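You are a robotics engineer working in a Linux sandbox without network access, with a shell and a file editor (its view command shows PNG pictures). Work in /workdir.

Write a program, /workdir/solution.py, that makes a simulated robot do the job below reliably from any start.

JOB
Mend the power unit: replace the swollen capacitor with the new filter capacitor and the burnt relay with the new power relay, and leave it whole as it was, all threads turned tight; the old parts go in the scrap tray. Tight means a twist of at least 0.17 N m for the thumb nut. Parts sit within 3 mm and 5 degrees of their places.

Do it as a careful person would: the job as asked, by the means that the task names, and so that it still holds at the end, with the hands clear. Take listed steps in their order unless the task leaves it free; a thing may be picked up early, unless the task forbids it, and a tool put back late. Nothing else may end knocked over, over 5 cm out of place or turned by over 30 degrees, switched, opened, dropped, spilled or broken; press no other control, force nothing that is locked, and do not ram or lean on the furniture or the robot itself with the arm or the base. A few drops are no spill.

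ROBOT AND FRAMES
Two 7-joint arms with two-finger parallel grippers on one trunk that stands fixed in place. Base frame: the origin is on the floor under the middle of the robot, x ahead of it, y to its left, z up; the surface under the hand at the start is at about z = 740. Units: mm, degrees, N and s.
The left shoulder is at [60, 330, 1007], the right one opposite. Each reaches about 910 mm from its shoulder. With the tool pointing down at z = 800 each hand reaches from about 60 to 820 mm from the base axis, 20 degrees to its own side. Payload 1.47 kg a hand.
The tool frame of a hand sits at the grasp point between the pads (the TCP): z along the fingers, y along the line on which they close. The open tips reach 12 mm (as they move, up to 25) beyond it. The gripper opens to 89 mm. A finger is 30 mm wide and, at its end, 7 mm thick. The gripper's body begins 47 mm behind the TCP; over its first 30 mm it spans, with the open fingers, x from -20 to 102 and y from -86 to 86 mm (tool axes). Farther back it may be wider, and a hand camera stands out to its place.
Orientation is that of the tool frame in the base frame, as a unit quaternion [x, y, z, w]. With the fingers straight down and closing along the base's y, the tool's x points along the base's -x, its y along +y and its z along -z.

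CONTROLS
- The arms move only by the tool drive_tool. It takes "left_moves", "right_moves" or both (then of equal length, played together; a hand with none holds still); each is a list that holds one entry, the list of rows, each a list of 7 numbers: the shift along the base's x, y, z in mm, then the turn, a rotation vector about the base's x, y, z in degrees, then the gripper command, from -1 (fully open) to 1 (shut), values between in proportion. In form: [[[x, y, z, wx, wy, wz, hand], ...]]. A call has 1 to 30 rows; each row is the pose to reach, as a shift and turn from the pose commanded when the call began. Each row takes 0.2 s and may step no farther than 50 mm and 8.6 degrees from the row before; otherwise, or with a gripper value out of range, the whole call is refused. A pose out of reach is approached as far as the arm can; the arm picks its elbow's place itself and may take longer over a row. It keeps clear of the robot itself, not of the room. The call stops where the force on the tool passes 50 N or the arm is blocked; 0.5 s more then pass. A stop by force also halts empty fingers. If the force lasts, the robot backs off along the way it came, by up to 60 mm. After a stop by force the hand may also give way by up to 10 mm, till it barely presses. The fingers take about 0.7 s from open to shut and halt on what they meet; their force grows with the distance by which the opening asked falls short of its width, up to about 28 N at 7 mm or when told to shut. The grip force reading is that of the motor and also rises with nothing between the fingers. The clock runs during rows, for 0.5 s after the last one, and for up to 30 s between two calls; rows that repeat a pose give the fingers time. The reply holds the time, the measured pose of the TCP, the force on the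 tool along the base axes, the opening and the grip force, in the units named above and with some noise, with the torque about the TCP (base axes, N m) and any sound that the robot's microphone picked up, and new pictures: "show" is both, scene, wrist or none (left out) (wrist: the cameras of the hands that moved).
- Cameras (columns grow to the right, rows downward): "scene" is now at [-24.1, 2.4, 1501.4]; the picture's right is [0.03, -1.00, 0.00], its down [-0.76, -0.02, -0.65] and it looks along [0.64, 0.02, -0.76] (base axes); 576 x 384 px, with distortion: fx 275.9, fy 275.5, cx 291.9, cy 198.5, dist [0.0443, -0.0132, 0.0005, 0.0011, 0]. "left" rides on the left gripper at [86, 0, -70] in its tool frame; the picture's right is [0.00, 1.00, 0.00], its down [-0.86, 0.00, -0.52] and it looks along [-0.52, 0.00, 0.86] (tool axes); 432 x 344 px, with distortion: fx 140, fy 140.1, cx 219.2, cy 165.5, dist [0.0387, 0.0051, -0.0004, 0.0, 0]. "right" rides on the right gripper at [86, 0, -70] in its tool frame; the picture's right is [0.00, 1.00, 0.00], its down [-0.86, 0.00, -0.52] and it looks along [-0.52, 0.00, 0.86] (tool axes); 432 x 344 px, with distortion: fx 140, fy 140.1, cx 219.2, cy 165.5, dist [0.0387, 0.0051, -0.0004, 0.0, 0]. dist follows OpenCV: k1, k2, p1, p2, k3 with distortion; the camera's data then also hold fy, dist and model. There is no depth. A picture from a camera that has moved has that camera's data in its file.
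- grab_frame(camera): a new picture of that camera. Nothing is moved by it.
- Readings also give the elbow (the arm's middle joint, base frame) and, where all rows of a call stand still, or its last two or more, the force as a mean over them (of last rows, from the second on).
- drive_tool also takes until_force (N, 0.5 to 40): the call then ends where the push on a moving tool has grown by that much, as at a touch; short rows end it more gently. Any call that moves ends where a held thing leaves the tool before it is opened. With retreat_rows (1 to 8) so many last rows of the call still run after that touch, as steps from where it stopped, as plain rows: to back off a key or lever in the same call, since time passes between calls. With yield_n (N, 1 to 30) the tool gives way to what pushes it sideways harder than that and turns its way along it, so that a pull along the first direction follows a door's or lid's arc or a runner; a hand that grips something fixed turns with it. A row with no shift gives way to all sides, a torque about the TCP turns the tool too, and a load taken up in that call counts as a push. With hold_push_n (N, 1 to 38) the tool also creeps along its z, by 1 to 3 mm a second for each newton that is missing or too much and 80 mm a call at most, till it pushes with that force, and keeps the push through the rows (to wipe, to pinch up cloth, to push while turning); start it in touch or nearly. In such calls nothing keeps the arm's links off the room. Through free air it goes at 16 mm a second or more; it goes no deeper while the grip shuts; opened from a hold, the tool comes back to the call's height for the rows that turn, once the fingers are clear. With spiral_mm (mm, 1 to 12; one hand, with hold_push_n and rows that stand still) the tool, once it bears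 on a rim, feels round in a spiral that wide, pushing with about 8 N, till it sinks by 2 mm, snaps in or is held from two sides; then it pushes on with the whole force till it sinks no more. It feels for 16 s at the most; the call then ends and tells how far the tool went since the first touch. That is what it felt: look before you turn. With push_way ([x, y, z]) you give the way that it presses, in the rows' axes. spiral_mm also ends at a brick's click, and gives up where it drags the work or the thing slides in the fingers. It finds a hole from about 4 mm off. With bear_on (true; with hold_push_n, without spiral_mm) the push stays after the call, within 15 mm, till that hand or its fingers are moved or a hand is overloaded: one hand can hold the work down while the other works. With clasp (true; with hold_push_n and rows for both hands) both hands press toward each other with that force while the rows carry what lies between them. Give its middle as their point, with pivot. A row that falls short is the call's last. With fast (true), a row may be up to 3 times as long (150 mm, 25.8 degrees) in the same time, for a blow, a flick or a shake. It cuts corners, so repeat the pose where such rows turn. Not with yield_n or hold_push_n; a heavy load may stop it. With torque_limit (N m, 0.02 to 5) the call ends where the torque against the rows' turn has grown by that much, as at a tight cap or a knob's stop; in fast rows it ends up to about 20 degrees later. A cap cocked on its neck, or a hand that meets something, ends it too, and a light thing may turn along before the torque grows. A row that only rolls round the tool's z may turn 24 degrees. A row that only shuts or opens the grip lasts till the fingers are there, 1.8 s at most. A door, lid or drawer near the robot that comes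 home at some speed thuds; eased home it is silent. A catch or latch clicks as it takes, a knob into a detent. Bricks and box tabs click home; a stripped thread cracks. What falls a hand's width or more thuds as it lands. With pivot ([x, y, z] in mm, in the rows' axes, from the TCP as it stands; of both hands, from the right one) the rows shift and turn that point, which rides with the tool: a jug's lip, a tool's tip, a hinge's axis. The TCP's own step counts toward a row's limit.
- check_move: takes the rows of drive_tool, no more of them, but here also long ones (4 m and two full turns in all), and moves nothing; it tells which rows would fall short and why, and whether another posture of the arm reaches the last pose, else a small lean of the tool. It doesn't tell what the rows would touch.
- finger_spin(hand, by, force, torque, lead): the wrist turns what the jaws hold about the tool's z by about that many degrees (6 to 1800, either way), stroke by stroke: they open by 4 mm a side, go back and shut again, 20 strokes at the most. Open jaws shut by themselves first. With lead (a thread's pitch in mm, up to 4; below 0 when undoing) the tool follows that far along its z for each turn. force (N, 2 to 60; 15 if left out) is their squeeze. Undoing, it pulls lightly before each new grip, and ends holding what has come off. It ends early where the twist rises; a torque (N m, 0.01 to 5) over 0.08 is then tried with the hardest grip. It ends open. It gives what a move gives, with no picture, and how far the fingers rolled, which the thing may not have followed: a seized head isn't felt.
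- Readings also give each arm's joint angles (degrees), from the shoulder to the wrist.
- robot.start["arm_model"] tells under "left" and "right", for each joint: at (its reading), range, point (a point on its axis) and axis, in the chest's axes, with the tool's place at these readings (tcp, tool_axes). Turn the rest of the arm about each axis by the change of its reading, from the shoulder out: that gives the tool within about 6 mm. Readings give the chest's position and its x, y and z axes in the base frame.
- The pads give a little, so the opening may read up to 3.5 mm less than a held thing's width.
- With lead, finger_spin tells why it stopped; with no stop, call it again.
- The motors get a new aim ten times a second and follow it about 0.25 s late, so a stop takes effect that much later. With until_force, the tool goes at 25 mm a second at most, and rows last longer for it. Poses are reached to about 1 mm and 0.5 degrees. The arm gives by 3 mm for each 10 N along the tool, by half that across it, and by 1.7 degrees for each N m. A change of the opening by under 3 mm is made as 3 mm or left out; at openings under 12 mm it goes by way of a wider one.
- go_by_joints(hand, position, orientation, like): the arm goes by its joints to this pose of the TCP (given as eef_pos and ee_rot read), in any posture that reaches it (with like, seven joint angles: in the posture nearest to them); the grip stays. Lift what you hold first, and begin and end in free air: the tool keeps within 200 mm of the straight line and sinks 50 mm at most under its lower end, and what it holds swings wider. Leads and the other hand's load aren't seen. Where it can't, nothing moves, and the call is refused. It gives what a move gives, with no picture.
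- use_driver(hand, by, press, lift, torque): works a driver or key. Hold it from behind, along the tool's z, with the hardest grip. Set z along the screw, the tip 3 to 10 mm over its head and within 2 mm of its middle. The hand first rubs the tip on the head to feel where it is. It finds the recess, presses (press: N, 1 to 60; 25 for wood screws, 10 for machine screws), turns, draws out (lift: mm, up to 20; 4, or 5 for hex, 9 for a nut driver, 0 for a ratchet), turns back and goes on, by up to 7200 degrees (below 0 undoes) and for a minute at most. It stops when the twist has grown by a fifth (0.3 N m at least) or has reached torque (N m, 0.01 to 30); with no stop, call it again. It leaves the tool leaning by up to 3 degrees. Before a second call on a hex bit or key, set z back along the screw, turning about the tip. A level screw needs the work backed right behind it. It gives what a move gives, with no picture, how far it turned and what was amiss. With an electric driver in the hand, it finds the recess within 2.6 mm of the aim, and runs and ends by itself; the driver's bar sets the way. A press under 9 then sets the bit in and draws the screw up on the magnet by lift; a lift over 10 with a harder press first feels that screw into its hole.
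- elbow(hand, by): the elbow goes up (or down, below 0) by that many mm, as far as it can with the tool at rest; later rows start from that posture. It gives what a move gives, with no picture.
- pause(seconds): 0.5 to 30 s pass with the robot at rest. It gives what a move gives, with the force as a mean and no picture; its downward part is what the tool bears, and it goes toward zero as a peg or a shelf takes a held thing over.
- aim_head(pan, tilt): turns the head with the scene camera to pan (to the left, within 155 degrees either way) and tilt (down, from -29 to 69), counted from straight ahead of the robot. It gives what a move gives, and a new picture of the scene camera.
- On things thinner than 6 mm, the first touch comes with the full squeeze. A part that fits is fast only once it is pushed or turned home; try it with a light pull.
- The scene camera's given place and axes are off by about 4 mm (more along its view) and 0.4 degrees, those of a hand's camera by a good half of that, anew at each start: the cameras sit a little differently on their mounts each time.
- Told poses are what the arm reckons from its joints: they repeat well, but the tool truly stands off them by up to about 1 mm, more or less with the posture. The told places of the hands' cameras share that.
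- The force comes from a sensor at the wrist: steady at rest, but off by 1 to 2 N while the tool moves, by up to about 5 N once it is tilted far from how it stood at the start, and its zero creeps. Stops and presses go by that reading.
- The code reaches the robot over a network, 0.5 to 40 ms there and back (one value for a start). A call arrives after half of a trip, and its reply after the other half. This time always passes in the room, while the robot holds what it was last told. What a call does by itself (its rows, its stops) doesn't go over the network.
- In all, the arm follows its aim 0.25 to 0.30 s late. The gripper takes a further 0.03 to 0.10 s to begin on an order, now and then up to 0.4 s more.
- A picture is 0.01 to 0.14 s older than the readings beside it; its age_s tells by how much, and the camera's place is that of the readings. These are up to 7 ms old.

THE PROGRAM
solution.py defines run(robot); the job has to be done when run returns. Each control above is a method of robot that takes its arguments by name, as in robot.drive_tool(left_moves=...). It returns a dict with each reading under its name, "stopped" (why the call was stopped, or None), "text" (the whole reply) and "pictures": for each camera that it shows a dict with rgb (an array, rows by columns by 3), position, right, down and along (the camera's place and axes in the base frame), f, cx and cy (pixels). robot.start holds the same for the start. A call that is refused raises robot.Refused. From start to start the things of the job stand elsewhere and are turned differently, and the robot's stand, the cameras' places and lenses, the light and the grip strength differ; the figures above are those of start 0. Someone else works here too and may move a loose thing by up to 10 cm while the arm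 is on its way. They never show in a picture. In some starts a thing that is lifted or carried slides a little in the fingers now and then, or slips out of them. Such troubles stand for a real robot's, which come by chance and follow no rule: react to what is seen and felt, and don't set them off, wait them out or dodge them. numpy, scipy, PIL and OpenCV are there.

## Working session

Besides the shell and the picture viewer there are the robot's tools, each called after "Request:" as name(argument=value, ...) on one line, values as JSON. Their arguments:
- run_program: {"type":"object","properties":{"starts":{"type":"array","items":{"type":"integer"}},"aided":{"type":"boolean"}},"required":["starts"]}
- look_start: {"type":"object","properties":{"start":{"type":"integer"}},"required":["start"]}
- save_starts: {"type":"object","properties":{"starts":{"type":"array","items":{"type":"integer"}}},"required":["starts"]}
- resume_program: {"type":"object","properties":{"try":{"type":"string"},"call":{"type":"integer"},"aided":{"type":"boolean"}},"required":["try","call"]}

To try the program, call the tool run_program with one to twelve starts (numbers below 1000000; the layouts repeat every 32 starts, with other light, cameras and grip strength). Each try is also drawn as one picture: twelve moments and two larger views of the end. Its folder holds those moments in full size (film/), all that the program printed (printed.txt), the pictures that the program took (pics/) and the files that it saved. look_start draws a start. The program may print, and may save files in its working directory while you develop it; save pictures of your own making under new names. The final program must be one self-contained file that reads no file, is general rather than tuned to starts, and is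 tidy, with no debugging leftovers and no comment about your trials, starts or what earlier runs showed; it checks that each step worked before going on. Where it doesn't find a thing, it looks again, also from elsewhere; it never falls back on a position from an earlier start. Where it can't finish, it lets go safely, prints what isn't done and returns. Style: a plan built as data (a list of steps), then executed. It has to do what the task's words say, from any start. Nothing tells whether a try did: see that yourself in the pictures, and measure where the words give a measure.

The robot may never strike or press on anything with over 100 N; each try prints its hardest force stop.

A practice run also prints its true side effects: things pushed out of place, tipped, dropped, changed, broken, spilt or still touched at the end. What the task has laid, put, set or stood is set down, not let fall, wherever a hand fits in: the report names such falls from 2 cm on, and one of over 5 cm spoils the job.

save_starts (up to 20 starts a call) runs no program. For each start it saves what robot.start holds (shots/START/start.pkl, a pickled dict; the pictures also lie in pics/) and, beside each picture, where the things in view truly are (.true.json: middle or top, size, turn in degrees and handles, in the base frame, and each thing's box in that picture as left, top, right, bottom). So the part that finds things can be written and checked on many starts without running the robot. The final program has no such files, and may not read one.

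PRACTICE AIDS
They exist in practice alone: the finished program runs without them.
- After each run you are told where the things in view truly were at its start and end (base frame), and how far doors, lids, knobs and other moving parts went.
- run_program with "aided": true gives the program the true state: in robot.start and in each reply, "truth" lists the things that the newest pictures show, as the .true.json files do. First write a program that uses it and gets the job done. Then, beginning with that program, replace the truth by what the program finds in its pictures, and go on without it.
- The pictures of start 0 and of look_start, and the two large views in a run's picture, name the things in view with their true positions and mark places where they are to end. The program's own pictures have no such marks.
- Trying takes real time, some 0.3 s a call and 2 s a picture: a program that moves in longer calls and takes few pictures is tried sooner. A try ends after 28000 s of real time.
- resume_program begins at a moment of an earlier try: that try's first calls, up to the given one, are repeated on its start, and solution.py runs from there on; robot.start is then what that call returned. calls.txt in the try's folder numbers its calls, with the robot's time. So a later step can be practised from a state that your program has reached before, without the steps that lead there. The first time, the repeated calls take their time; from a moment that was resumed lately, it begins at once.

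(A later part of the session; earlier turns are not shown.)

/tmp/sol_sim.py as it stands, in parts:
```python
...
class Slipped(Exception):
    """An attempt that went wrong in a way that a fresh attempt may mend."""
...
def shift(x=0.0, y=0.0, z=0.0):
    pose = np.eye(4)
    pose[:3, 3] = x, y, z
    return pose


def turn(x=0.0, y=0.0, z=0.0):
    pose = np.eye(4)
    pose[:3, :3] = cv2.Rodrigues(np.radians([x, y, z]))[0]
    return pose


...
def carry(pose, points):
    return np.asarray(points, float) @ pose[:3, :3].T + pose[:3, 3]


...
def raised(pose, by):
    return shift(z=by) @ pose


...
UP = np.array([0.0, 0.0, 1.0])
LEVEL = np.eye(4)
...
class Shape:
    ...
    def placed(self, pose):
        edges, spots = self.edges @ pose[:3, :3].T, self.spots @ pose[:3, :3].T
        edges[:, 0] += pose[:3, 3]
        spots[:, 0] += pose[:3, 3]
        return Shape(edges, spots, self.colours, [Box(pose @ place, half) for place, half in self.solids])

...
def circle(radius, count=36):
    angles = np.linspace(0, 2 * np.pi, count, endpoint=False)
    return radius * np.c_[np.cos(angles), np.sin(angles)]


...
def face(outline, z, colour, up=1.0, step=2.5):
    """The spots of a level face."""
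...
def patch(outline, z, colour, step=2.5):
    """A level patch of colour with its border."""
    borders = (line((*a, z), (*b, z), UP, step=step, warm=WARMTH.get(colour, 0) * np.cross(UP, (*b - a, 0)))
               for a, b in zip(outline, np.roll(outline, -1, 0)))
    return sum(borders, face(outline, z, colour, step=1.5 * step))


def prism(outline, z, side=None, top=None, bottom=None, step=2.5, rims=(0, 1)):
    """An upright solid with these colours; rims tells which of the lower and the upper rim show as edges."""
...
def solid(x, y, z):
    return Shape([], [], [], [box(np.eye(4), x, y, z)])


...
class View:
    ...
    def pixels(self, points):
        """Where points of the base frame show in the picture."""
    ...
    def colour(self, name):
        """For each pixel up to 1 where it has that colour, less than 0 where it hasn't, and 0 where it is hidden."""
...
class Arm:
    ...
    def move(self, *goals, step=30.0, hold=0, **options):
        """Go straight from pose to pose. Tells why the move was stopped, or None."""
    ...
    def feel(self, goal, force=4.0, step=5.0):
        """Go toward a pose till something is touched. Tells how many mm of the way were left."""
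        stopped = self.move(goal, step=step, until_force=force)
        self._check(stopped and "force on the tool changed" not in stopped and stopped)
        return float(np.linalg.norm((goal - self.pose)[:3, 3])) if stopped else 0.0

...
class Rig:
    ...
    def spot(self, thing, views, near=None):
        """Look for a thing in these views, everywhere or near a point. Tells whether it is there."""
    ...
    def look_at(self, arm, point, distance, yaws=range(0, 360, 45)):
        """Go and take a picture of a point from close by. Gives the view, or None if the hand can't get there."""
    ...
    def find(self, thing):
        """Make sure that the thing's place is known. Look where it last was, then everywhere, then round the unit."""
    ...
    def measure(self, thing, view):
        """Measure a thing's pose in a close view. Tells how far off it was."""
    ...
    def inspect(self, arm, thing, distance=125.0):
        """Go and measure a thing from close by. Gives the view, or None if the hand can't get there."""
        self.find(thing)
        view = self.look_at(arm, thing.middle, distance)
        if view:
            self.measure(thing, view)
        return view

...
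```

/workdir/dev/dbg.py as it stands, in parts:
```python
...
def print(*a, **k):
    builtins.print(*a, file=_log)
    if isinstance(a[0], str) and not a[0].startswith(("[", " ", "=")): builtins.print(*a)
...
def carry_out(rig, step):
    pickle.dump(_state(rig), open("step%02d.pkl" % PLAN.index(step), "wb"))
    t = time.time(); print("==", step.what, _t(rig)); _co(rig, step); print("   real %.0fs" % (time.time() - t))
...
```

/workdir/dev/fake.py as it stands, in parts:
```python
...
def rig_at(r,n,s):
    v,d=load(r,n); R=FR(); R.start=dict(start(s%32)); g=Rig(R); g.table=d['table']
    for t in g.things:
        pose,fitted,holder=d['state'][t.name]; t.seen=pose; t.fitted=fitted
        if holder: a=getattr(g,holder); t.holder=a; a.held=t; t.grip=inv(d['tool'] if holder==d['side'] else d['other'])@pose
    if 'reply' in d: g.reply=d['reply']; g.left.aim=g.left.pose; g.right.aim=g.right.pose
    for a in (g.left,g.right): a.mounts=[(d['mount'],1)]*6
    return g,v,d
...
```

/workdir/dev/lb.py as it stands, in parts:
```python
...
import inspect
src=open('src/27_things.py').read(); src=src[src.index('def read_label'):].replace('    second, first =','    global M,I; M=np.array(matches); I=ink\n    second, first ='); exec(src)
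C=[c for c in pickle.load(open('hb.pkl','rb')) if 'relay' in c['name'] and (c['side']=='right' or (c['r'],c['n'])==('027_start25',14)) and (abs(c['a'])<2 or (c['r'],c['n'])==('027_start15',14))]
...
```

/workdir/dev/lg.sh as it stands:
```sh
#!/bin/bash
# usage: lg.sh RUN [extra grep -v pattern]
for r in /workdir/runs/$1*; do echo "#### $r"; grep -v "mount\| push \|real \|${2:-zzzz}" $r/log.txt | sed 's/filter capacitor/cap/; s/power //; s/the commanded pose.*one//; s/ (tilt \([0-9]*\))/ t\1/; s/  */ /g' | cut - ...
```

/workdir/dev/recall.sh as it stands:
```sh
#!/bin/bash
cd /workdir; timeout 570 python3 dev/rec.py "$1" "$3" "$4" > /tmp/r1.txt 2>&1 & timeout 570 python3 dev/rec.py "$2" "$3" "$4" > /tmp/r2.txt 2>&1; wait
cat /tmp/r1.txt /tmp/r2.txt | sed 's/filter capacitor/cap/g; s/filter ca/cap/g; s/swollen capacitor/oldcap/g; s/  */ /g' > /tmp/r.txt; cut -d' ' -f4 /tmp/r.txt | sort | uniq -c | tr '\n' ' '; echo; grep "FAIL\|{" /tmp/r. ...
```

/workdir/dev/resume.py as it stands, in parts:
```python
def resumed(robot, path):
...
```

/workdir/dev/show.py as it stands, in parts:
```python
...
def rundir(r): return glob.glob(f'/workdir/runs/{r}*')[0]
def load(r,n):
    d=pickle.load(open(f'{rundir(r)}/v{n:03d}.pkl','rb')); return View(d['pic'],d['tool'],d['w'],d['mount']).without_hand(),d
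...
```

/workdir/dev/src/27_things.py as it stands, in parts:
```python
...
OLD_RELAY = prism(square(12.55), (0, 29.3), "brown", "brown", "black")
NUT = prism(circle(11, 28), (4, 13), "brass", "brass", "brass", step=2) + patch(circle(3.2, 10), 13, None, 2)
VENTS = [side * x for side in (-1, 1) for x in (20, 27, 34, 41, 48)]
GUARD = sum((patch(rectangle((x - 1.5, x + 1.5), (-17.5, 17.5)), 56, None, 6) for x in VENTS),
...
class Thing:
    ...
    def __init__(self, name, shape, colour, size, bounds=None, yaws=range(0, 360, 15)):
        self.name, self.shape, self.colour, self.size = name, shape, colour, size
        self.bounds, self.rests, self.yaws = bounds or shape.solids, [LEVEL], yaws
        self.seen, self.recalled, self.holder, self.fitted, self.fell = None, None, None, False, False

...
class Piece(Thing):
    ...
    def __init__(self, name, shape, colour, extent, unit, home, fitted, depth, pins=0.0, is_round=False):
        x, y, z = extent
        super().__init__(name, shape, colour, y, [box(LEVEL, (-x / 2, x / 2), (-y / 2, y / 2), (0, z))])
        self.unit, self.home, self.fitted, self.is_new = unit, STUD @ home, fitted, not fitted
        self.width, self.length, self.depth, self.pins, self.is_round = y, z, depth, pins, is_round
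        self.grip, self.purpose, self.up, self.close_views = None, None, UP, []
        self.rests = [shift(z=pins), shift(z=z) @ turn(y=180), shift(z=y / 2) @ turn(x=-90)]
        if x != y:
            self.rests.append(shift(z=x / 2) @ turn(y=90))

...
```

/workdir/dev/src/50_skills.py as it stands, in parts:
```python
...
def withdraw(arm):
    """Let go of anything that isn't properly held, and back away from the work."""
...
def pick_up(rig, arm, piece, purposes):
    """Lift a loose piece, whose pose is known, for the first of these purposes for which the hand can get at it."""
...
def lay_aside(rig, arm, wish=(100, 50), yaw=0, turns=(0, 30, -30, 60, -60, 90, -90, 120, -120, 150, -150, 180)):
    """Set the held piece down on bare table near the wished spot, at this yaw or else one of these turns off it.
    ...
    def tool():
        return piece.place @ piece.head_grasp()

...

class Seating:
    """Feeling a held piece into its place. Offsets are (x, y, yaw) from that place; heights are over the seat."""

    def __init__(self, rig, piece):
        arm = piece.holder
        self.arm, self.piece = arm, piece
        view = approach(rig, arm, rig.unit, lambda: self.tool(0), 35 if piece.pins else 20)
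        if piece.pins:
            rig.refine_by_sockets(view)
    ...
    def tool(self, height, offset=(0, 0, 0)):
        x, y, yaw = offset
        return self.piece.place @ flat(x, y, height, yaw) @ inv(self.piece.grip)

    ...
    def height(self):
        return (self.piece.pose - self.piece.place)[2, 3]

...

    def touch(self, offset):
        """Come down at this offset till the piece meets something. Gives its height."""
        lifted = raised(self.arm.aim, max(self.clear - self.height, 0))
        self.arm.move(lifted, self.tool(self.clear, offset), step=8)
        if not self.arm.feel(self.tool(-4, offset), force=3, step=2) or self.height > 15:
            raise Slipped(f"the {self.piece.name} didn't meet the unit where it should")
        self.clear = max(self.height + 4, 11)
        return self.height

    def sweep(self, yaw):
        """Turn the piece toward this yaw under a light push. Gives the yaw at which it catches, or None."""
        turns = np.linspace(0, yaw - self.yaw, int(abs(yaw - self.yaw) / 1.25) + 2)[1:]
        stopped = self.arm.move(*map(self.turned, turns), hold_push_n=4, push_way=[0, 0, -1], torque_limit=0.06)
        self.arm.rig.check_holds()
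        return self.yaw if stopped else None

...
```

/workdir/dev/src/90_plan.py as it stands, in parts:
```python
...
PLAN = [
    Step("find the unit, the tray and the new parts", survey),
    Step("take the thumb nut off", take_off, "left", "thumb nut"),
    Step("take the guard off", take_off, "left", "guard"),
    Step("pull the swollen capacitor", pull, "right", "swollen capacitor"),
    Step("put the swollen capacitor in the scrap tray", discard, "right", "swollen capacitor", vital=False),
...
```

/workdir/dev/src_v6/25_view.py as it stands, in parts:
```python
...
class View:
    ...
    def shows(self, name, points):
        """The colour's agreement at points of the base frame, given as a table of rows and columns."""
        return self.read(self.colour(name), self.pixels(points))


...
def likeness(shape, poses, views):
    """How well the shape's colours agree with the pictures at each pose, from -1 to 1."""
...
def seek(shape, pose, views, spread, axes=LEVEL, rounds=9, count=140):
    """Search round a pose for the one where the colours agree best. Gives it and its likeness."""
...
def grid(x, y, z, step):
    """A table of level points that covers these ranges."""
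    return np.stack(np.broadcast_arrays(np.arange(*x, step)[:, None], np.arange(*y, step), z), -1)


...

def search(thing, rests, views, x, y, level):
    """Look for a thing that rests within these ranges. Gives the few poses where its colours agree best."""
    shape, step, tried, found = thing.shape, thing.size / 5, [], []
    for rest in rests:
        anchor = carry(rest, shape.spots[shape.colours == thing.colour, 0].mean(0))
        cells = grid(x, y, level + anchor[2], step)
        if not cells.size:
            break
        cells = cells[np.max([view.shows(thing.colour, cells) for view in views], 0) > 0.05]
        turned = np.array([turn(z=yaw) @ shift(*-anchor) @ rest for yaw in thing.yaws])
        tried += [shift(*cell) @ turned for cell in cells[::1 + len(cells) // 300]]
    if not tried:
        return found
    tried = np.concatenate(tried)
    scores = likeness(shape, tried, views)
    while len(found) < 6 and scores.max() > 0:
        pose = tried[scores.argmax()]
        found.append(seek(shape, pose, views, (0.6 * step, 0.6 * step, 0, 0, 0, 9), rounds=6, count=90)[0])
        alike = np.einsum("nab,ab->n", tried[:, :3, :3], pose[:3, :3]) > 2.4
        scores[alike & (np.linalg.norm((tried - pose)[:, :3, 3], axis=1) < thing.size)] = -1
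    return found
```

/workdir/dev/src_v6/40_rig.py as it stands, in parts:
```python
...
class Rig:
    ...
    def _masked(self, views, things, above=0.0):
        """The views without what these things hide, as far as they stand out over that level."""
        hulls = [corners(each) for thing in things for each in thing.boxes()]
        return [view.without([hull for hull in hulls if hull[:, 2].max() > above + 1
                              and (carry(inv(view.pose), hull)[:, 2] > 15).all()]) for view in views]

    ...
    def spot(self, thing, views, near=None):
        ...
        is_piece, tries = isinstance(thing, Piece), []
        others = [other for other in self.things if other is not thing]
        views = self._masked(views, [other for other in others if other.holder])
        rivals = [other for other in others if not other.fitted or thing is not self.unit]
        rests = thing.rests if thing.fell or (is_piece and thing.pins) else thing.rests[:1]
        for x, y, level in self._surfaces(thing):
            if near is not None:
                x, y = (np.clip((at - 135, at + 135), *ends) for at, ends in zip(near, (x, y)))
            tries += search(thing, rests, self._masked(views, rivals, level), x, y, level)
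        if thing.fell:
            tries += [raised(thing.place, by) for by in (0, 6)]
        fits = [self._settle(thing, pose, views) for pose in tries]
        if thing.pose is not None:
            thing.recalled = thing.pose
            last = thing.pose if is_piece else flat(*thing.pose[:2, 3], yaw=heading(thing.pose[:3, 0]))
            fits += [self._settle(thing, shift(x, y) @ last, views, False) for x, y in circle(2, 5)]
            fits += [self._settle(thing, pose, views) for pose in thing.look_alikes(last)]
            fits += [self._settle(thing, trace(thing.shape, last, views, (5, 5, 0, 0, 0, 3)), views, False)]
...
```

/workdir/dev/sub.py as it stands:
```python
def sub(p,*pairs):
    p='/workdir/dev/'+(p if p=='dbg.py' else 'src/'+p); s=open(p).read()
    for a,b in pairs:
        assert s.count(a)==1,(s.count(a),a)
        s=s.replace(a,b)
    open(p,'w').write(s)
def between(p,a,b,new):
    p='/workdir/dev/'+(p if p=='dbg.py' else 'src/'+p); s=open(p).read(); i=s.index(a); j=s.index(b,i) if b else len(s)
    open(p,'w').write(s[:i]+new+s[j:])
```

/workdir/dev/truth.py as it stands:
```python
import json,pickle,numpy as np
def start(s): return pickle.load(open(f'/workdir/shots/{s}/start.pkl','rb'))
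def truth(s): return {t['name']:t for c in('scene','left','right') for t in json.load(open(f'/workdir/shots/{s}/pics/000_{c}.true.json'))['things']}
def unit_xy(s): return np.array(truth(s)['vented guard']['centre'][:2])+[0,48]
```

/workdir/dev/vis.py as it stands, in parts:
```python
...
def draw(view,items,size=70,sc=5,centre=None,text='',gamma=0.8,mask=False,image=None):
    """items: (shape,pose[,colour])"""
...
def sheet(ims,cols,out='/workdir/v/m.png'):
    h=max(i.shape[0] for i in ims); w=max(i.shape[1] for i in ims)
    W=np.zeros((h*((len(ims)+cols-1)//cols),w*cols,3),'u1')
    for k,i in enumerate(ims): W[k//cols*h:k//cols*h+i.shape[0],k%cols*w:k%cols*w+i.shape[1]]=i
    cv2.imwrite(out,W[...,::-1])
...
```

```bash
cd /workdir; cat dev/vis.py | head -50; (nohup python3 dev/rec.py "range(8,32,2)" "[1,2,4,5,7,8,9,10]" "range(2)" > /tmp/r3.txt 2>&1 &); ls runs/005_start0/pics | head -40
```

```text
# dev helpers: load the program's source and draw fits
import sys,glob,pickle,numpy as np,cv2
sys.path.insert(0,'/workdir/dev')
from truth import *
for f in sorted(glob.glob('/workdir/dev/src/*.py')): exec(compile(open(f).read(),f,'exec'))
np.set_printoptions(precision=2,suppress=True,linewidth=200)
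def tool_of(st,side):
    T=shift(*st[side+'_eef_pos']); T[:3,:3]=Rot.from_quat(st[side+'_ee_rot']).as_matrix(); return T
def start_view(s,side,mount=None):
    st=start(s); return View(st['pictures'][side],tool_of(st,side),st[side+'_width'],NOMINAL_MOUNT if mount is None else mount)
def draw(view,items,size=70,sc=5,centre=None,text='',gamma=0.8,mask=False,image=None):
    """items: (shape,pose[,colour])"""
    c=view.pixels(carry(items[0][1],items[0][0].middle)) if centre is None else np.array(centre,float)
    w,h=(size,size) if np.isscalar(size) else size
    o=np.round(c-[w/2,h/2])
    M=np.array([[sc,0,-o[0]*sc+(sc-1)/2],[0,sc,-o[1]*sc+(sc-1)/2]])
    src=view.rgb if image is None else image
    if mask: src=src*(0.6+0.4*view.clear[...,None])+0.25*(1-view.clear[...,None])*[0,1,0]
    im=cv2.warpAffine((np.clip(src*0.8,0,1)**gamma*255).astype('u1'),M,(int(w*sc),int(h*sc)),flags=cv2.INTER_CUBIC)
    for it in items:
        shape,pose=it[:2]; col=it[2] if len(it)>2 else (0,255,0)
        pts,ac,off,tr=edge_offsets(shape,pose,view,1.5)
        if not len(pts): continue
        for p,a,d,t in zip(view.pixels(carry(pose,pts)),ac,off,tr):
            q=M@[*p,1]; cv2.circle(im,(int(q[0]*16),int(q[1]*16)),14,col if abs(d)<0.75 and t>0.4 else (255,0,255),-1,cv2.LINE_AA,4)
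    cv2.putText(im,text,(3,12),0,0.42,(255,255,0)); return im
def sheet(ims,cols,out='/workdir/v/m.png'):
    h=max(i.shape[0] for i in ims); w=max(i.shape[1] for i in ims)
    W=np.zeros((h*((len(ims)+cols-1)//cols),w*cols,3),'u1')
    for k,i in enumerate(ims): W[k//cols*h:k//cols*h+i.shape[0],k%cols*w:k%cols*w+i.shape[1]]=i
    cv2.imwrite(out,W[...,::-1])
M0={'left':NOMINAL_MOUNT@shift(-1.7,0.25,-0.45),'right':NOMINAL_MOUNT@shift(-0.63,-2.0,0.11)}
def told(p):
    T=shift(*p['position']); T[:3,:3]=np.array([p['right'],p['down'],p['along']]).T; return T
def old_view(name,side='right',w=89):
    d=pickle.load(open(f'/workdir/runs/{name}.pkl','rb'))
    tool=d['tool'] if 'tool' in d else shift(*({'right':(0.1,1.5,0.2),'left':(-.8,-.5,.2)}[side]))@told(d['pic'])@inv(NOMINAL_MOUNT)
    return View(d['pic'],tool,d.get('w',w),M0[side])
def orth(v,U,z,xr,yr,res,step=10):
    xs=np.arange(xr[1],xr[0],-res); ys=np.arange(yr[1],yr[0],-res)
    X=carry(U,np.stack(np.broadcast_arrays(xs[:,None],ys[None,:],z),-1))
    im=(np.clip(v.read(v.rgb,v.pixels(X),cv2.INTER_CUBIC)*0.8,0,1)**0.8*255).astype('u1')
    for x in np.arange(np.ceil(xr[0]/step)*step,xr[1],step):
        r=int(round((xr[1]-x)/res)); cv2.putText(im,f'{x:.0f}',(0,r+4),0,0.35,(255,0,0))
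        for y in np.arange(np.ceil(yr[0]/step)*step,yr[1],step): cv2.circle(im,(int(round((yr[1]-y)/res)),r),1,(0,255,0),-1)
    for y in np.arange(np.ceil(yr[0]/step)*step,yr[1],2*step): cv2.putText(im,f'{y:.0f}',(int(round((yr[1]-y)/res))-8,10),0,0.35,(255,0,0))
    return im

def lying(x,y,z,az):
    return flat(x,y,z,az)@turn(y=-90)@turn(z=90)
054_right.json
054_right.png
057_right.json
057_right.png
060_right.json
060_right.png
062_right.json
062_right.png
071_right.json
071_right.png
074_right.json
074_right.png
076_right.json
076_right.png
085_right.json
085_right.png
087_right.json
087_right.png
```

```bash
cd /workdir/dev; python3 - <<'E'
from sub import *
sub('27_things.py',('''NUT = prism(circle(11, 28), (4, 13), "brass", "brass", "brass", step=2) + patch(circle(3.2, 10), 13, None, 2)
''','''BORE = patch(circle(2.8, 10), 0, None, 2)
NUT = (prism(circle(11, 28), (4, 13), "brass", "brass", "brass", step=2) + solid((-8, 8), (-8, 8), (4, 13))
       + prism(circle(6, 16), (0, 4), "brass", step=2, rims=(0,)) + BORE.placed(shift(z=13)) + BORE.placed(turn(x=180)))
'''))
between('50_skills.py','    def touch(self, offset):','    def sweep','''    def touch(self, offset):
        """Come down at this offset till the piece bears on something with a light push. Gives its height."""
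        lifted = raised(self.arm.aim, max(self.clear - self.height, 0))
        self.arm.move(lifted, self.tool(self.clear, offset), step=8)
        if not self.arm.feel(self.tool(-4, offset), force=3, step=2) or self.height > 15:
            raise Slipped(f"the {self.piece.name} didn't meet the unit where it should")
        if not self.piece.pins:
            self.arm.move(self.arm.aim, hold=5, **LIGHT_PUSH)
        self.clear = max(self.height + 4, 11)
        return self.height

''')
sub('50_skills.py',("*map(self.turned, turns), hold_push_n=4, push_way=[0, 0, -1], torque_limit=0.06)","*map(self.turned, turns), torque_limit=0.06, **LIGHT_PUSH)"),
("class Seating:",'LIGHT_PUSH = dict(hold_push_n=4, push_way=[0, 0, -1])\n\n\nclass Seating:'))
E
cat > x3.py <<'E'

def around(rig, piece, dist=50):
    c = piece.middle
    for yaws in ((0,), (90,), (-90,), (180,)):
        v = rig.look_at(rig.left, c, dist, yaws)
        if v:
            try: rig.measure(piece, v)
            except Slipped as e: print("   ", e); piece.seen = piece.recalled
def tip_once(rig, piece, goal):
    tl = piece.tips_left
    piece.tips_left = lambda top: float(np.round(1 - top @ np.array(goal), 0))
    for _ in range(3):
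        try:
            rig.find(piece); rig.inspect(rig.left, piece); pick_up(rig, rig.left, piece, ("tip",))
            lay_aside(rig, rig.left, yaw=90 * (goal[2] < 0)); break
        except Slipped as e: print("   ", e); withdraw(rig.left)
    del piece.tips_left; piece.fell = True
def _run(robot):
    rig = resumed(robot, "031_start15/step02.pkl"); nut = rig.pieces["thumb nut"]
    nut.fell = True; around(rig, nut)
    tip_once(rig, nut, (0, 0, -1)); around(rig, nut)
    tip_once(rig, nut, (0, 0, -1)); around(rig, nut)
    carry_out(rig, PLAN[10]._replace(action=fetch))
E
./build.sh dev/dbg.py dev/resume.py dev/x3.py; grep "^==" ../runs/031_start15/log.txt
```

```text
== find the unit, the tray and the new parts [0 0s]
== take the thumb nut off [9 13s]
== take the guard off [50 144s]
== pull the swollen capacitor [69 186s]
== put the swollen capacitor in the scrap tray [88 211s]
== plug in the filter capacitor [100 228s]
== pull the burnt relay [178 332s]
== put the burnt relay in the scrap tray [189 345s]
== plug in the power relay [202 361s]
== put the guard back [289 481s]
== screw the thumb nut tight [328 554s]
== take the hands clear [362 612s]
```

Request:
resume_program(try="031_start15", call=50, aided=true)

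```text
start 15: the program ran to its end; ended at 303 s after 89 calls; force stops 0; side effects: none; picture: runs/032_start15/film.png
truly, at the start (base frame, mm): vented guard middle [665.0, 32.0, 795.0], turned -90.0 degrees; filter capacitor middle [537.0, 242.0, 755.0], turned 115.0 degrees; power relay middle [746.0, 214.0, 755.0], turned -50.0 degrees; thumb nut middle [665.0, 32.0, 829.0], turned -90.0 degrees; psu scrap top [675.0, -131.0, 744.0], turned -32.0 degrees; scrap tray middle [675.0, -131.0, 751.0], turned -32.0 degrees; microfibre cloth middle [623.0, -512.0, 853.0], its own corners [[530.0, -415.0, 853.0], [524.0, -600.0, 853.0], [710.0, -607.0, 853.0], [716.0, -422.0, 853.0]], 100% lying open
truly, at the end (base frame, mm): vented guard middle [665.0, 32.0, 795.0], turned -90.0 degrees; filter capacitor middle [537.0, 242.0, 755.0], turned 115.0 degrees; power relay middle [746.0, 214.0, 755.0], turned -50.0 degrees; thumb nut middle [511.0, 70.0, 746.0], turned 42.0 degrees; psu scrap top [675.0, -131.0, 744.0], turned -32.0 degrees; power unit middle [665.0, 80.0, 785.0], turned -90.0 degrees; scrap tray middle [675.0, -131.0, 751.0], turned -32.0 degrees; spares holder middle [752.0, 269.0, 747.0], turned -84.0 degrees; microfibre cloth middle [623.0, -512.0, 853.0], its own corners [[530.0, -415.0, 853.0], [524.0, -600.0, 853.0], [710.0, -607.0, 853.0], [716.0, -422.0, 853.0]], 100% lying open; leaflet middle [912.0, -64.0, 873.0], turned -96.0 degrees
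Traceback (most recent call last):
  File "solution.py", line 2207, in run
    try: _run(robot)
         ~~~~^^^^^^^
  File "solution.py", line 2263, in _run
    carry_out(rig, PLAN[10]._replace(action=fetch))
    ~~~~~~~~~^^^^^^^^^^^^^^^^^^^^^^^^^^^^^^^^^^^^^^
  File "solution.py", line 2170, in carry_out
    pickle.dump(_state(rig), open("step%02d.pkl" % PLAN.index(step), "wb"))
                                                   ~~~~~~~~~~^^^^^^
ValueError: Step(what='screw the thumb nut tight', action=<function fetch at 0x7f17711e8ae0>, hand='left', piece='thumb nut', vital=True) is not in list
```

```bash
cd /workdir; dev/lg.sh 032
```

```text
#### /workdir/runs/032_start15
[55 151s] v4 spot thumb nut at [523.9 -35.2 747.1] yaw -233.6 tilt 0 ERR [-1.1 -0.2 1.1] yaw -99.6 t0 [1.42, 1.42, 1.4] 0.7s
 traced at [523.9 -35.2 747.4] yaw -233.6 tilt 4 ERR [-1.1 -0.2 1.4] yaw -99.6 t0
[58 156s] v5 spot thumb nut at [525. -36.4 747.2] yaw -233.6 tilt 4 ERR [-0. -1.4 1.2] yaw -99.6 t0 [1.51, 1.49, 1.48] 1.1s
 traced at [525.3 -35.2 745.7] yaw -233.6 tilt 5 ERR [ 0.3 -0.2 -0.3] yaw -99.6 t0
[62 163s] v6 spot thumb nut at [525.1 -35.1 745.6] yaw -233.6 tilt 5 ERR [ 0.1 -0.1 -0.4] yaw -99.6 t0 [1.47, 1.46, 1.46] 0.7s
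 traced at [525.2 -35.2 745.6] yaw -233.6 tilt 3 ERR [ 0.2 -0.2 -0.4] yaw -99.6 t0
[65 168s] v7 spot thumb nut at [525.2 -35. 751.5] yaw 174.4 tilt 90 ERR [ 0.2 -0. 5.5] yaw -51.6 t0 [1.26, 1.22, 1.22] 0.7s
 traced at [520.6 -35.4 748.9] yaw 175.1 tilt 92 ERR [-4.4 -0.4 2.9] yaw -50.9 t0
[68 171s] v8 spot thumb nut at [525. -35.5 746.5] yaw -204.9 tilt 0 ERR [ 0. -0.5 0.5] yaw -70.9 t0 [1.52, 1.52, 1.51] 0.7s
 traced at [524.6 -35.4 746.5] yaw -204.5 tilt 5 ERR [-0.4 -0.4 0.5] yaw -70.5 t0
[73 178s] v9 spot thumb nut at [523.6 -35.3 746.8] yaw -158.7 tilt 0 ERR [-1.4 -0.3 0.8] yaw -24.7 t0 [1.66, 1.66, 1.59] 1.0s
 traced at [524.8 -35.3 746.1] yaw -158.6 tilt 1 ERR [-0.2 -0.3 0.1] yaw -24.6 t0
[77 184s] v10 spot thumb nut at [526.4 -34.2 746.1] yaw -158.7 tilt 1 ERR [1.4 0.8 0.1] yaw -24.7 t0 [1.52, 1.51, 1.5] 0.3s
 traced at [524.9 -35. 746.2] yaw -158.8 tilt 2 ERR [-0.1 0. 0.2] yaw -24.8 t0
[81 190s] shut left 22.3 grip 28.6 [ 0.2 -0.3 -0.1]
 pick left ('tip', array([-4. , 64.1, -8.5]))
 carried in 3 calls: least x over edge 85, top 42
 feel set_down short 16.8
[95 225s] v11 spot thumb nut at [523.2 113.6 752.7] yaw 91.4 tilt 82 ERR [-1.8 -0.4 1.7] yaw -88.6 t90 [1.54, 1.54, 1.53] 1.3s
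 traced at [523. 113.5 752.9] yaw 91.0 tilt 85 ERR [-2. -0.5 1.9] yaw -89.0 t90
[98 230s] v12 spot thumb nut at [524.7 112. 752.9] yaw 90.0 tilt 85 ERR [-0.3 -2. 1.9] yaw -90.0 t90 [1.47, 1.46, 1.45] 1.1s
 traced at [525. 113.1 751.7] yaw 90.0 tilt 89 ERR [-0. -0.9 0.7] yaw -90.0 t90
[102 238s] v13 spot thumb nut at [524.8 110.8 752.3] yaw -90.5 tilt 91 ERR [-0.2 -3.2 1.3] yaw 89.5 t90 [1.44, 1.34, 1.33] 1.2s
 traced at [524.8 110.4 751.8] yaw -90.6 tilt 92 ERR [-0.2 -3.6 0.8] yaw 89.4 t90
[105 243s] v14 spot thumb nut at [523.7 113.5 751.1] yaw 84.9 tilt 90 ERR [-1.3 -0.5 0.1] yaw -95.1 t90 [1.37, 1.31, 1.17] 1.1s
 traced at [524.8 113.9 750.2] yaw 88.3 tilt 91 ERR [-0.2 -0.1 -0.8] yaw -91.7 t90
[108 246s] v15 spot thumb nut at [524.7 114.1 750.2] yaw 89.3 tilt 91 ERR [-0.3 0.1 -0.8] yaw -90.7 t90 [1.55, 1.55, 1.55] 1.1s
 traced at [524.5 114.1 749.9] yaw 89.6 tilt 90 ERR [-0.5 0.1 -1.1] yaw -90.4 t90
[113 254s] v16 spot thumb nut at [525.1 114.2 751.4] yaw 89.9 tilt 90 ERR [0.1 0.2 0.4] yaw -90.1 t90 [1.52, 1.52, 1.51] 1.2s
 traced at [525. 114.2 751.7] yaw 90.0 tilt 91 ERR [0. 0.2 0.7] yaw -90.0 t90
[117 261s] shut left 22.1 grip 28.4 [-0.3 -0.3 3.3]
 pick left ('tip', array([-34.8, -34.7, 85.1]))
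 carried in 2 calls: least x over edge 70, top 49
 feel set_down short 20.1
[129 286s] v17 spot thumb nut at [509.6 70.3 746.9] yaw -29.9 tilt 180 ERR [-1.4 0.3 0.9] yaw -71.9 t180 [1.31, 1.31, 1.31] 1.1s
 traced at [509.5 70.5 747.1] yaw -30.0 tilt 178 ERR [-1.5 0.5 1.1] yaw -72.0 t180
[132 291s] v18 spot thumb nut at [510.8 66.9 746.9] yaw 80.3 tilt 0 ERR [-0.2 -3.1 0.9] yaw 38.3 t180 [1.42, 1.42, 1.4] 1.0s
 traced at [510.5 69.4 743.1] yaw 80.3 tilt 2 ERR [-0.5 -0.6 -2.9] yaw 38.3 t180
[136 298s] v19 spot thumb nut at [510.4 70.8 743.1] yaw 80.3 tilt 2 ERR [-0.6 0.8 -2.9] yaw 38.3 t180 [1.46, 1.45, 1.45] 1.2s
 traced at [510.4 69.9 742.5] yaw 80.6 tilt 3 ERR [-0.6 -0.1 -3.5] yaw 38.6 t180
[139 303s] v20 spot thumb nut at [510.9 70.3 746.4] yaw -165.1 tilt 180 ERR [-0.1 0.3 0.4] yaw 152.9 t180 [1.11, 1.11, 1.1] 1.0s
 traced at [510.6 70.3 746.3] yaw -164.9 tilt 177 ERR [-0.4 0.3 0.3] yaw 153.1 t180
Traceback (most recent call last):
 File "solution.py", line 2207, in run
 try: _run(robot)
 ~~~~^^^^^^^
 File "solution.py", line 2263, in _run
 carry_out(rig, PLAN[10]._replace(action=fetch))
 ~~~~~~~~~^^^^^^^^^^^^^^^^^^^^^^^^^^^^^^^^^^^^^^
 File "solution.py", line 2170, in carry_out
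 pickle.dump(_state(rig), open("step%02d.pkl" % PLAN.index(step), "wb"))
 ~~~~~~~~~~^^^^^^
ValueError: Step(what='screw the thumb nut tight', action=<function fetch at 0x7f17711e8ae0>, hand='left', piece='thumb nut', vital=True) is not in list
```

```bash
cd /workdir; cat > /tmp/t.py <<'E'
import sys; sys.path.insert(0,'/workdir/dev')
from show import *
ims=[]
for n in (4,5,7,10,11,12,13,14,17,18,19,20):
    v,d=load('032_',n); c=v.pixels(d['truth']['thumb nut']['centre']); ims.append(draw(v,[],50,6,centre=c,text=str(n)))
sheet(ims,4)
E
python3 /tmp/t.py
```

```text
(no output)
```

View /workdir/v/m.png

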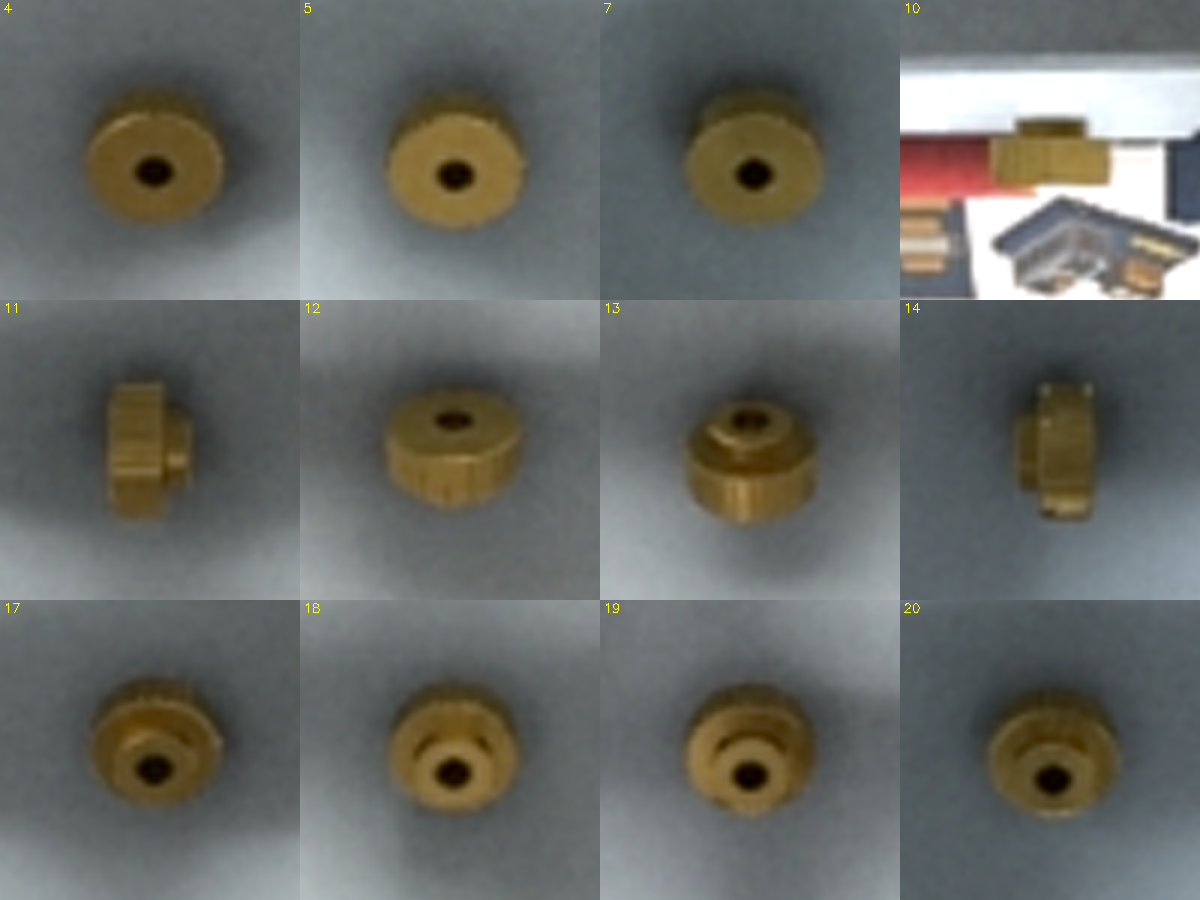

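```bash
cd /workdir/dev; cat > nb.py <<'E'
# nut hypothesis bench
import os; os.environ["OMP_NUM_THREADS"]=os.environ["OPENBLAS_NUM_THREADS"]="1"
from fake import *
import show
cases=[('032_',n) for n in range(4,21)]+[('031_start10',n) for n in (30,31,32,33,34)]+[('031_start9',n) for n in (33,34)]+[('030_',n) for n in (29,30)]
ims=[]
for r,n in cases:
    g,v,d=rig_at(r,n,int(rundir(r).split('start')[-1])); t=d['truth']['thumb nut']; nut=g.pieces['thumb nut']; nut.fell=True; nut.fitted=False; nut.seen=None
    fits=[]; st=g._settle
    def s2(*a,**k): f=st(*a,**k); fits.append(f); return f
    g._settle=s2
    g.spot(nut,[v],np.array(t['centre'],float)); g.spot(nut,[v],np.array(t['centre'],float))
    def good(p): 
        tilt=np.degrees(np.arccos(np.clip(p[2,2],-1,1)))
        return abs(tilt-t['tilt'])<30 and (t['tilt']!=90 or p[1,2]<0)
    ok=max([s for p,s in fits if good(p)],default=0); bad=max([s for p,s in fits if not good(p)],default=0)
    print(r,n,t['tilt'],"%.2f %.2f"%(ok,bad),"" if ok>bad+.05 else "<<<", nut.middle-t['centre'])
    ims.append(draw(v,[(NUT,nut.pose)],40,5,text=str(n)))
sheet(ims,7)
E
python3 nb.py
```

```text
032_ 4 0 1.37 1.36 <<< [-1.93 -0.21  2.01]
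032_ 5 0 1.50 1.45  [ 0.02 -1.16  0.99]
032_ 6 0 0.00 1.45 <<< [-0.43  0.42  5.72]
032_ 7 0 1.26 1.22 <<< [ 0.49 -0.29  0.53]
032_ 8 0 1.54 1.36  [ 0.12 -0.47  0.63]
032_ 9 0 1.66 1.51  [-1.34 -0.48  0.83]Traceback (most recent call last):
  File "/workdir/dev/nb.py", line 17, in <module>
    print(r,n,t['tilt'],"%.2f %.2f"%(ok,bad),"" if ok>bad+.05 else "<<<", nut.middle-t['centre'])
                                                                          ^^^^^^^^^^
  File "/workdir/dev/src/27_things.py", line 87, in middle
    return carry(self.pose, self.bounds[0].pose[:3, 3])
  File "/workdir/dev/src/10_base.py", line 48, in carry
    return np.asarray(points, float) @ pose[:3, :3].T + pose[:3, 3]
                                       ~~~~^^^^^^^^
TypeError: 'NoneType' object is not subscriptable
```

View /workdir/v/m.png

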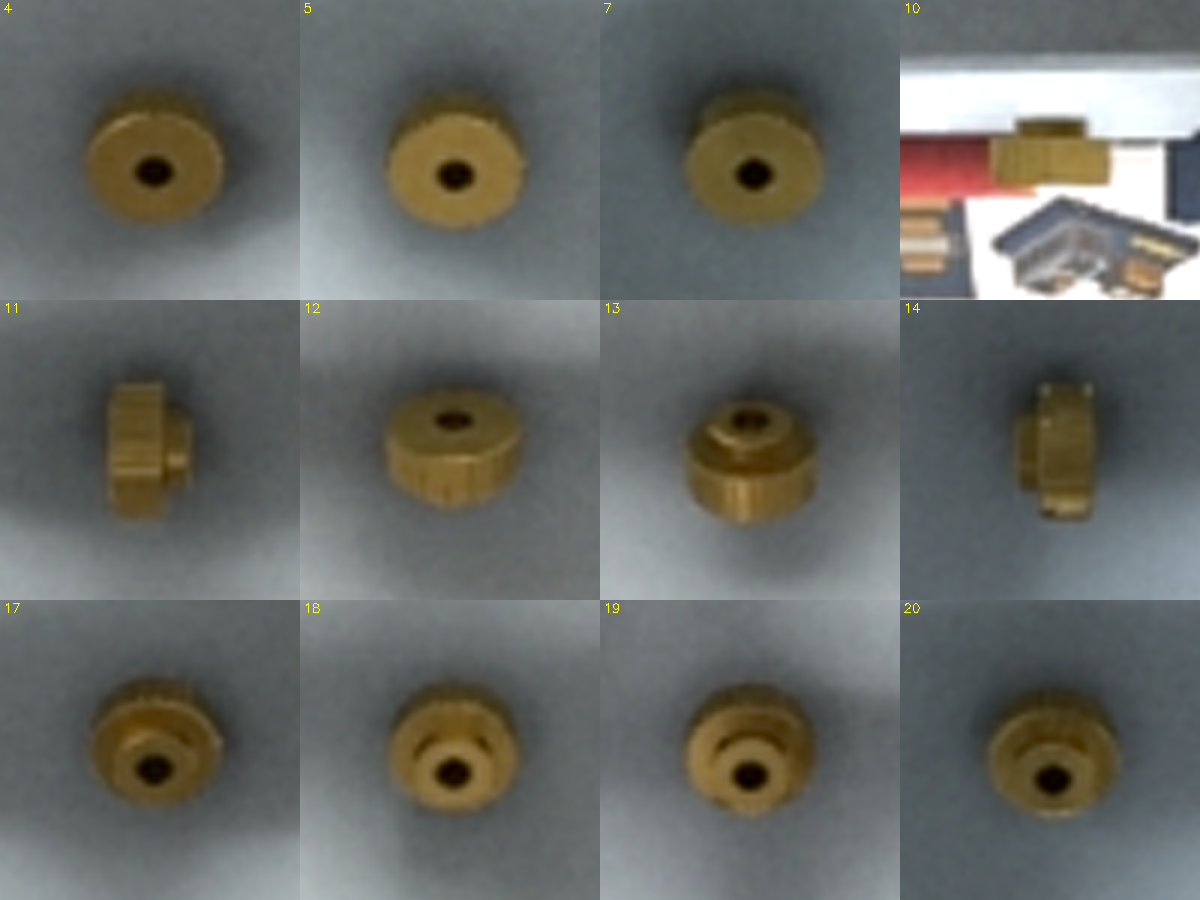

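```bash
cd /workdir/dev; python3 - <<'E'
from sub import *
between('27_things.py','BORE =','VENTS','''BORE = face(circle(2.4, 10), 0, "black", 6.0, 1.2) + patch(circle(2.9, 12), 0, None, 1.5)
NUT = (prism(circle(11, 28), (4, 13), "brass", "brass", "brass", step=2) + solid((-8, 8), (-8, 8), (4, 13))
       + prism(circle(6.5, 16), (0, 4), "brass", None, "brass", 2, (0,))
       + BORE.placed(shift(z=13)) + BORE.placed(turn(x=180)))
''')
between('25_view.py','def search(thing',None,'''def search(thing, rest, count, views, x, y, level):
    """Look for a thing that rests in this way within these ranges. Gives the poses where its colours agree best."""
    shape, step, found = thing.shape, thing.size / 5, []
    anchor = carry(rest, shape.spots[shape.colours == thing.colour, 0].mean(0))
    cells = grid(x, y, level + anchor[2], step)
    if cells.size:
        cells = cells[np.max([view.shows(thing.colour, cells) for view in views], 0) > 0.05]
    if not cells.size:
        return found
    turned = np.array([turn(z=yaw) @ shift(*-anchor) @ rest for yaw in thing.yaws])
    tried = np.concatenate([shift(*cell) @ turned for cell in cells[::1 + len(cells) // 300]])
    scores = likeness(shape, tried, views)
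    while len(found) < count and scores.max() > 0:
        pose = tried[scores.argmax()]
        found.append(seek(shape, pose, views, (0.6 * step, 0.6 * step, 0, 0, 0, 9), rounds=6, count=90)[0])
        alike = tried[:, :3, thing.axis] @ pose[:3, thing.axis] > 0.7
        scores[alike & (np.linalg.norm((tried - pose)[:, :3, 3], axis=1) < thing.size)] = -1
    return found


''')
sub('27_things.py',("self.bounds, self.rests, self.yaws = bounds or shape.solids, [LEVEL], yaws","self.bounds, self.rests, self.yaws, self.axis = bounds or shape.solids, [LEVEL], yaws, 0"),
("        self.grip, self.purpose, self.up, self.close_views = None, None, UP, []\n","        self.grip, self.purpose, self.up, self.close_views, self.axis = None, None, UP, [], 2 * (x == y)\n"))
sub('40_rig.py',("            tries += search(thing, rests, self._masked(views, rivals, level), x, y, level)\n","""            unhidden = self._masked(views, rivals, level)
            for rest in rests:
                tries += search(thing, rest, 6 if len(rests) == 1 else 2 if rest[2, 2] ** 2 > 0.5 else 4, unhidden, x, y, level)
"""))
E
sed -i 's/range(4,21)\]/range(4,21) if n!=10]/' nb.py; python3 nb.py
```

```text
032_ 4 0 1.39 1.16  [-1.6  -0.2   1.46]
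032_ 5 0 1.46 1.22  [ 0.03 -1.09  0.9 ]
032_ 6 0 1.44 1.25  [-0.39  1.28  1.33]
032_ 7 0 1.26 1.12  [ 0.42 -0.3   0.4 ]
032_ 8 0 1.49 1.28  [ 0.11 -0.45  0.63]
032_ 9 0 1.54 1.29  [-0.57 -0.16  0.58]
032_ 11 90 1.06 1.02 <<< [ 0.19 -0.54  0.6 ]
032_ 12 90 1.50 1.22  [-0.25 -0.63  0.85]
032_ 13 90 1.31 1.34 <<< [-0.13 -3.14  1.02]
032_ 14 90 1.46 1.13  [-1.57 -0.04 -0.23]
032_ 15 90 1.54 1.31  [ 0.02 -0.02  0.15]
032_ 16 90 1.40 1.25  [ 0.02 -0.09 -0.16]
032_ 17 180 1.29 1.22  [-1.31  0.32  0.82]
032_ 18 180 1.39 1.27  [-0.47 -0.96  1.15]
032_ 19 180 1.33 1.22  [-0.53  0.8   1.18]
032_ 20 180 1.14 1.05  [-0.04  0.21  0.49]
031_start10 30 0 1.58 1.37  [-0.18  0.95  0.36]
031_start10 31 0 1.57 1.32  [-0.63  0.77  0.5 ]
031_start10 32 0 1.43 1.33  [0.61 0.62 0.62]
031_start10 33 0 1.56 1.37  [0.19 0.45 0.53]
031_start10 34 0 1.61 1.28  [ 0.43 -0.15  0.83]
031_start9 33 0 1.49 1.33  [-0.14 -0.14  0.73]
031_start9 34 0 1.52 1.21  [-0.7  -0.06  0.7 ]
030_ 29 0 1.65 1.39  [-1.61 -0.56  0.79]
030_ 30 0 1.64 1.31  [-1.46 -0.32  0.66]
```

View /workdir/v/m.png

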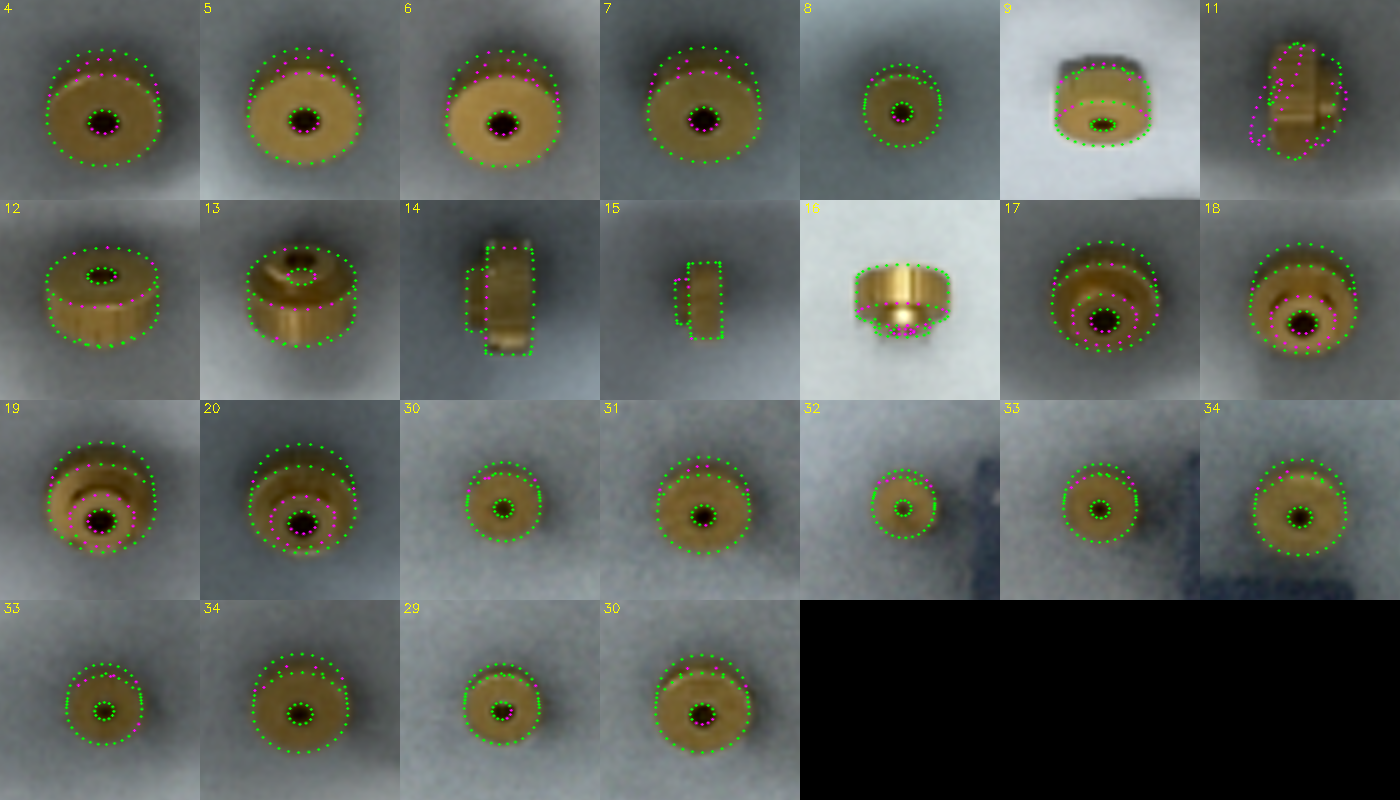

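```bash
cd /workdir/dev; cat > /tmp/t.py <<'E'
import sys; sys.path.insert(0,'/workdir/dev')
from show import *
ims=[]
for r,n in (('032_',7),('032_',11),('032_',13),('032_',17),('032_',20),('031_start10',32),('031_start9',33)):
    v,d=load(r,n); c=v.pixels(d['truth']['thumb nut']['centre']); x,y=c.round().astype(int); H=v.hsv[y-6:y+7,x-6:x+7].reshape(-1,3)
    print(n,np.percentile(H,[2,25,50,95],axis=0).T.ravel())
    ims.append(np.vstack([draw(v,[],40,5,centre=c,text=str(n))]+[draw(v,[],40,5,centre=c,image=np.dstack([(v.colour(k)+.6)/1.3]*3)) for k in('brass','black')]))
sheet(ims,7)
E
python3 /tmp/t.py
```

```text
7 [21.12 43.17 43.9  45.65  0.58  0.62  0.65  0.9   0.05  0.31  0.38  0.43]
11 [38.33 39.2  40.09 42.44  0.34  0.63  0.68  0.76  0.22  0.31  0.35  0.46]
13 [32.04 37.42 38.63 43.26  0.58  0.68  0.74  0.94  0.12  0.27  0.31  0.53]
17 [31.64 37.24 38.64 40.    0.62  0.7   0.74  0.94  0.06  0.29  0.34  0.42]
20 [21.35 39.96 41.18 43.37  0.59  0.64  0.72  0.9   0.04  0.26  0.29  0.4 ]
32 [ 37.4   38.7   39.69 110.31   0.03   0.29   0.53   0.66   0.29   0.4    0.46   0.54]
33 [38.1  39.87 40.7  45.48  0.11  0.55  0.67  0.81  0.19  0.3   0.33  0.36]
```

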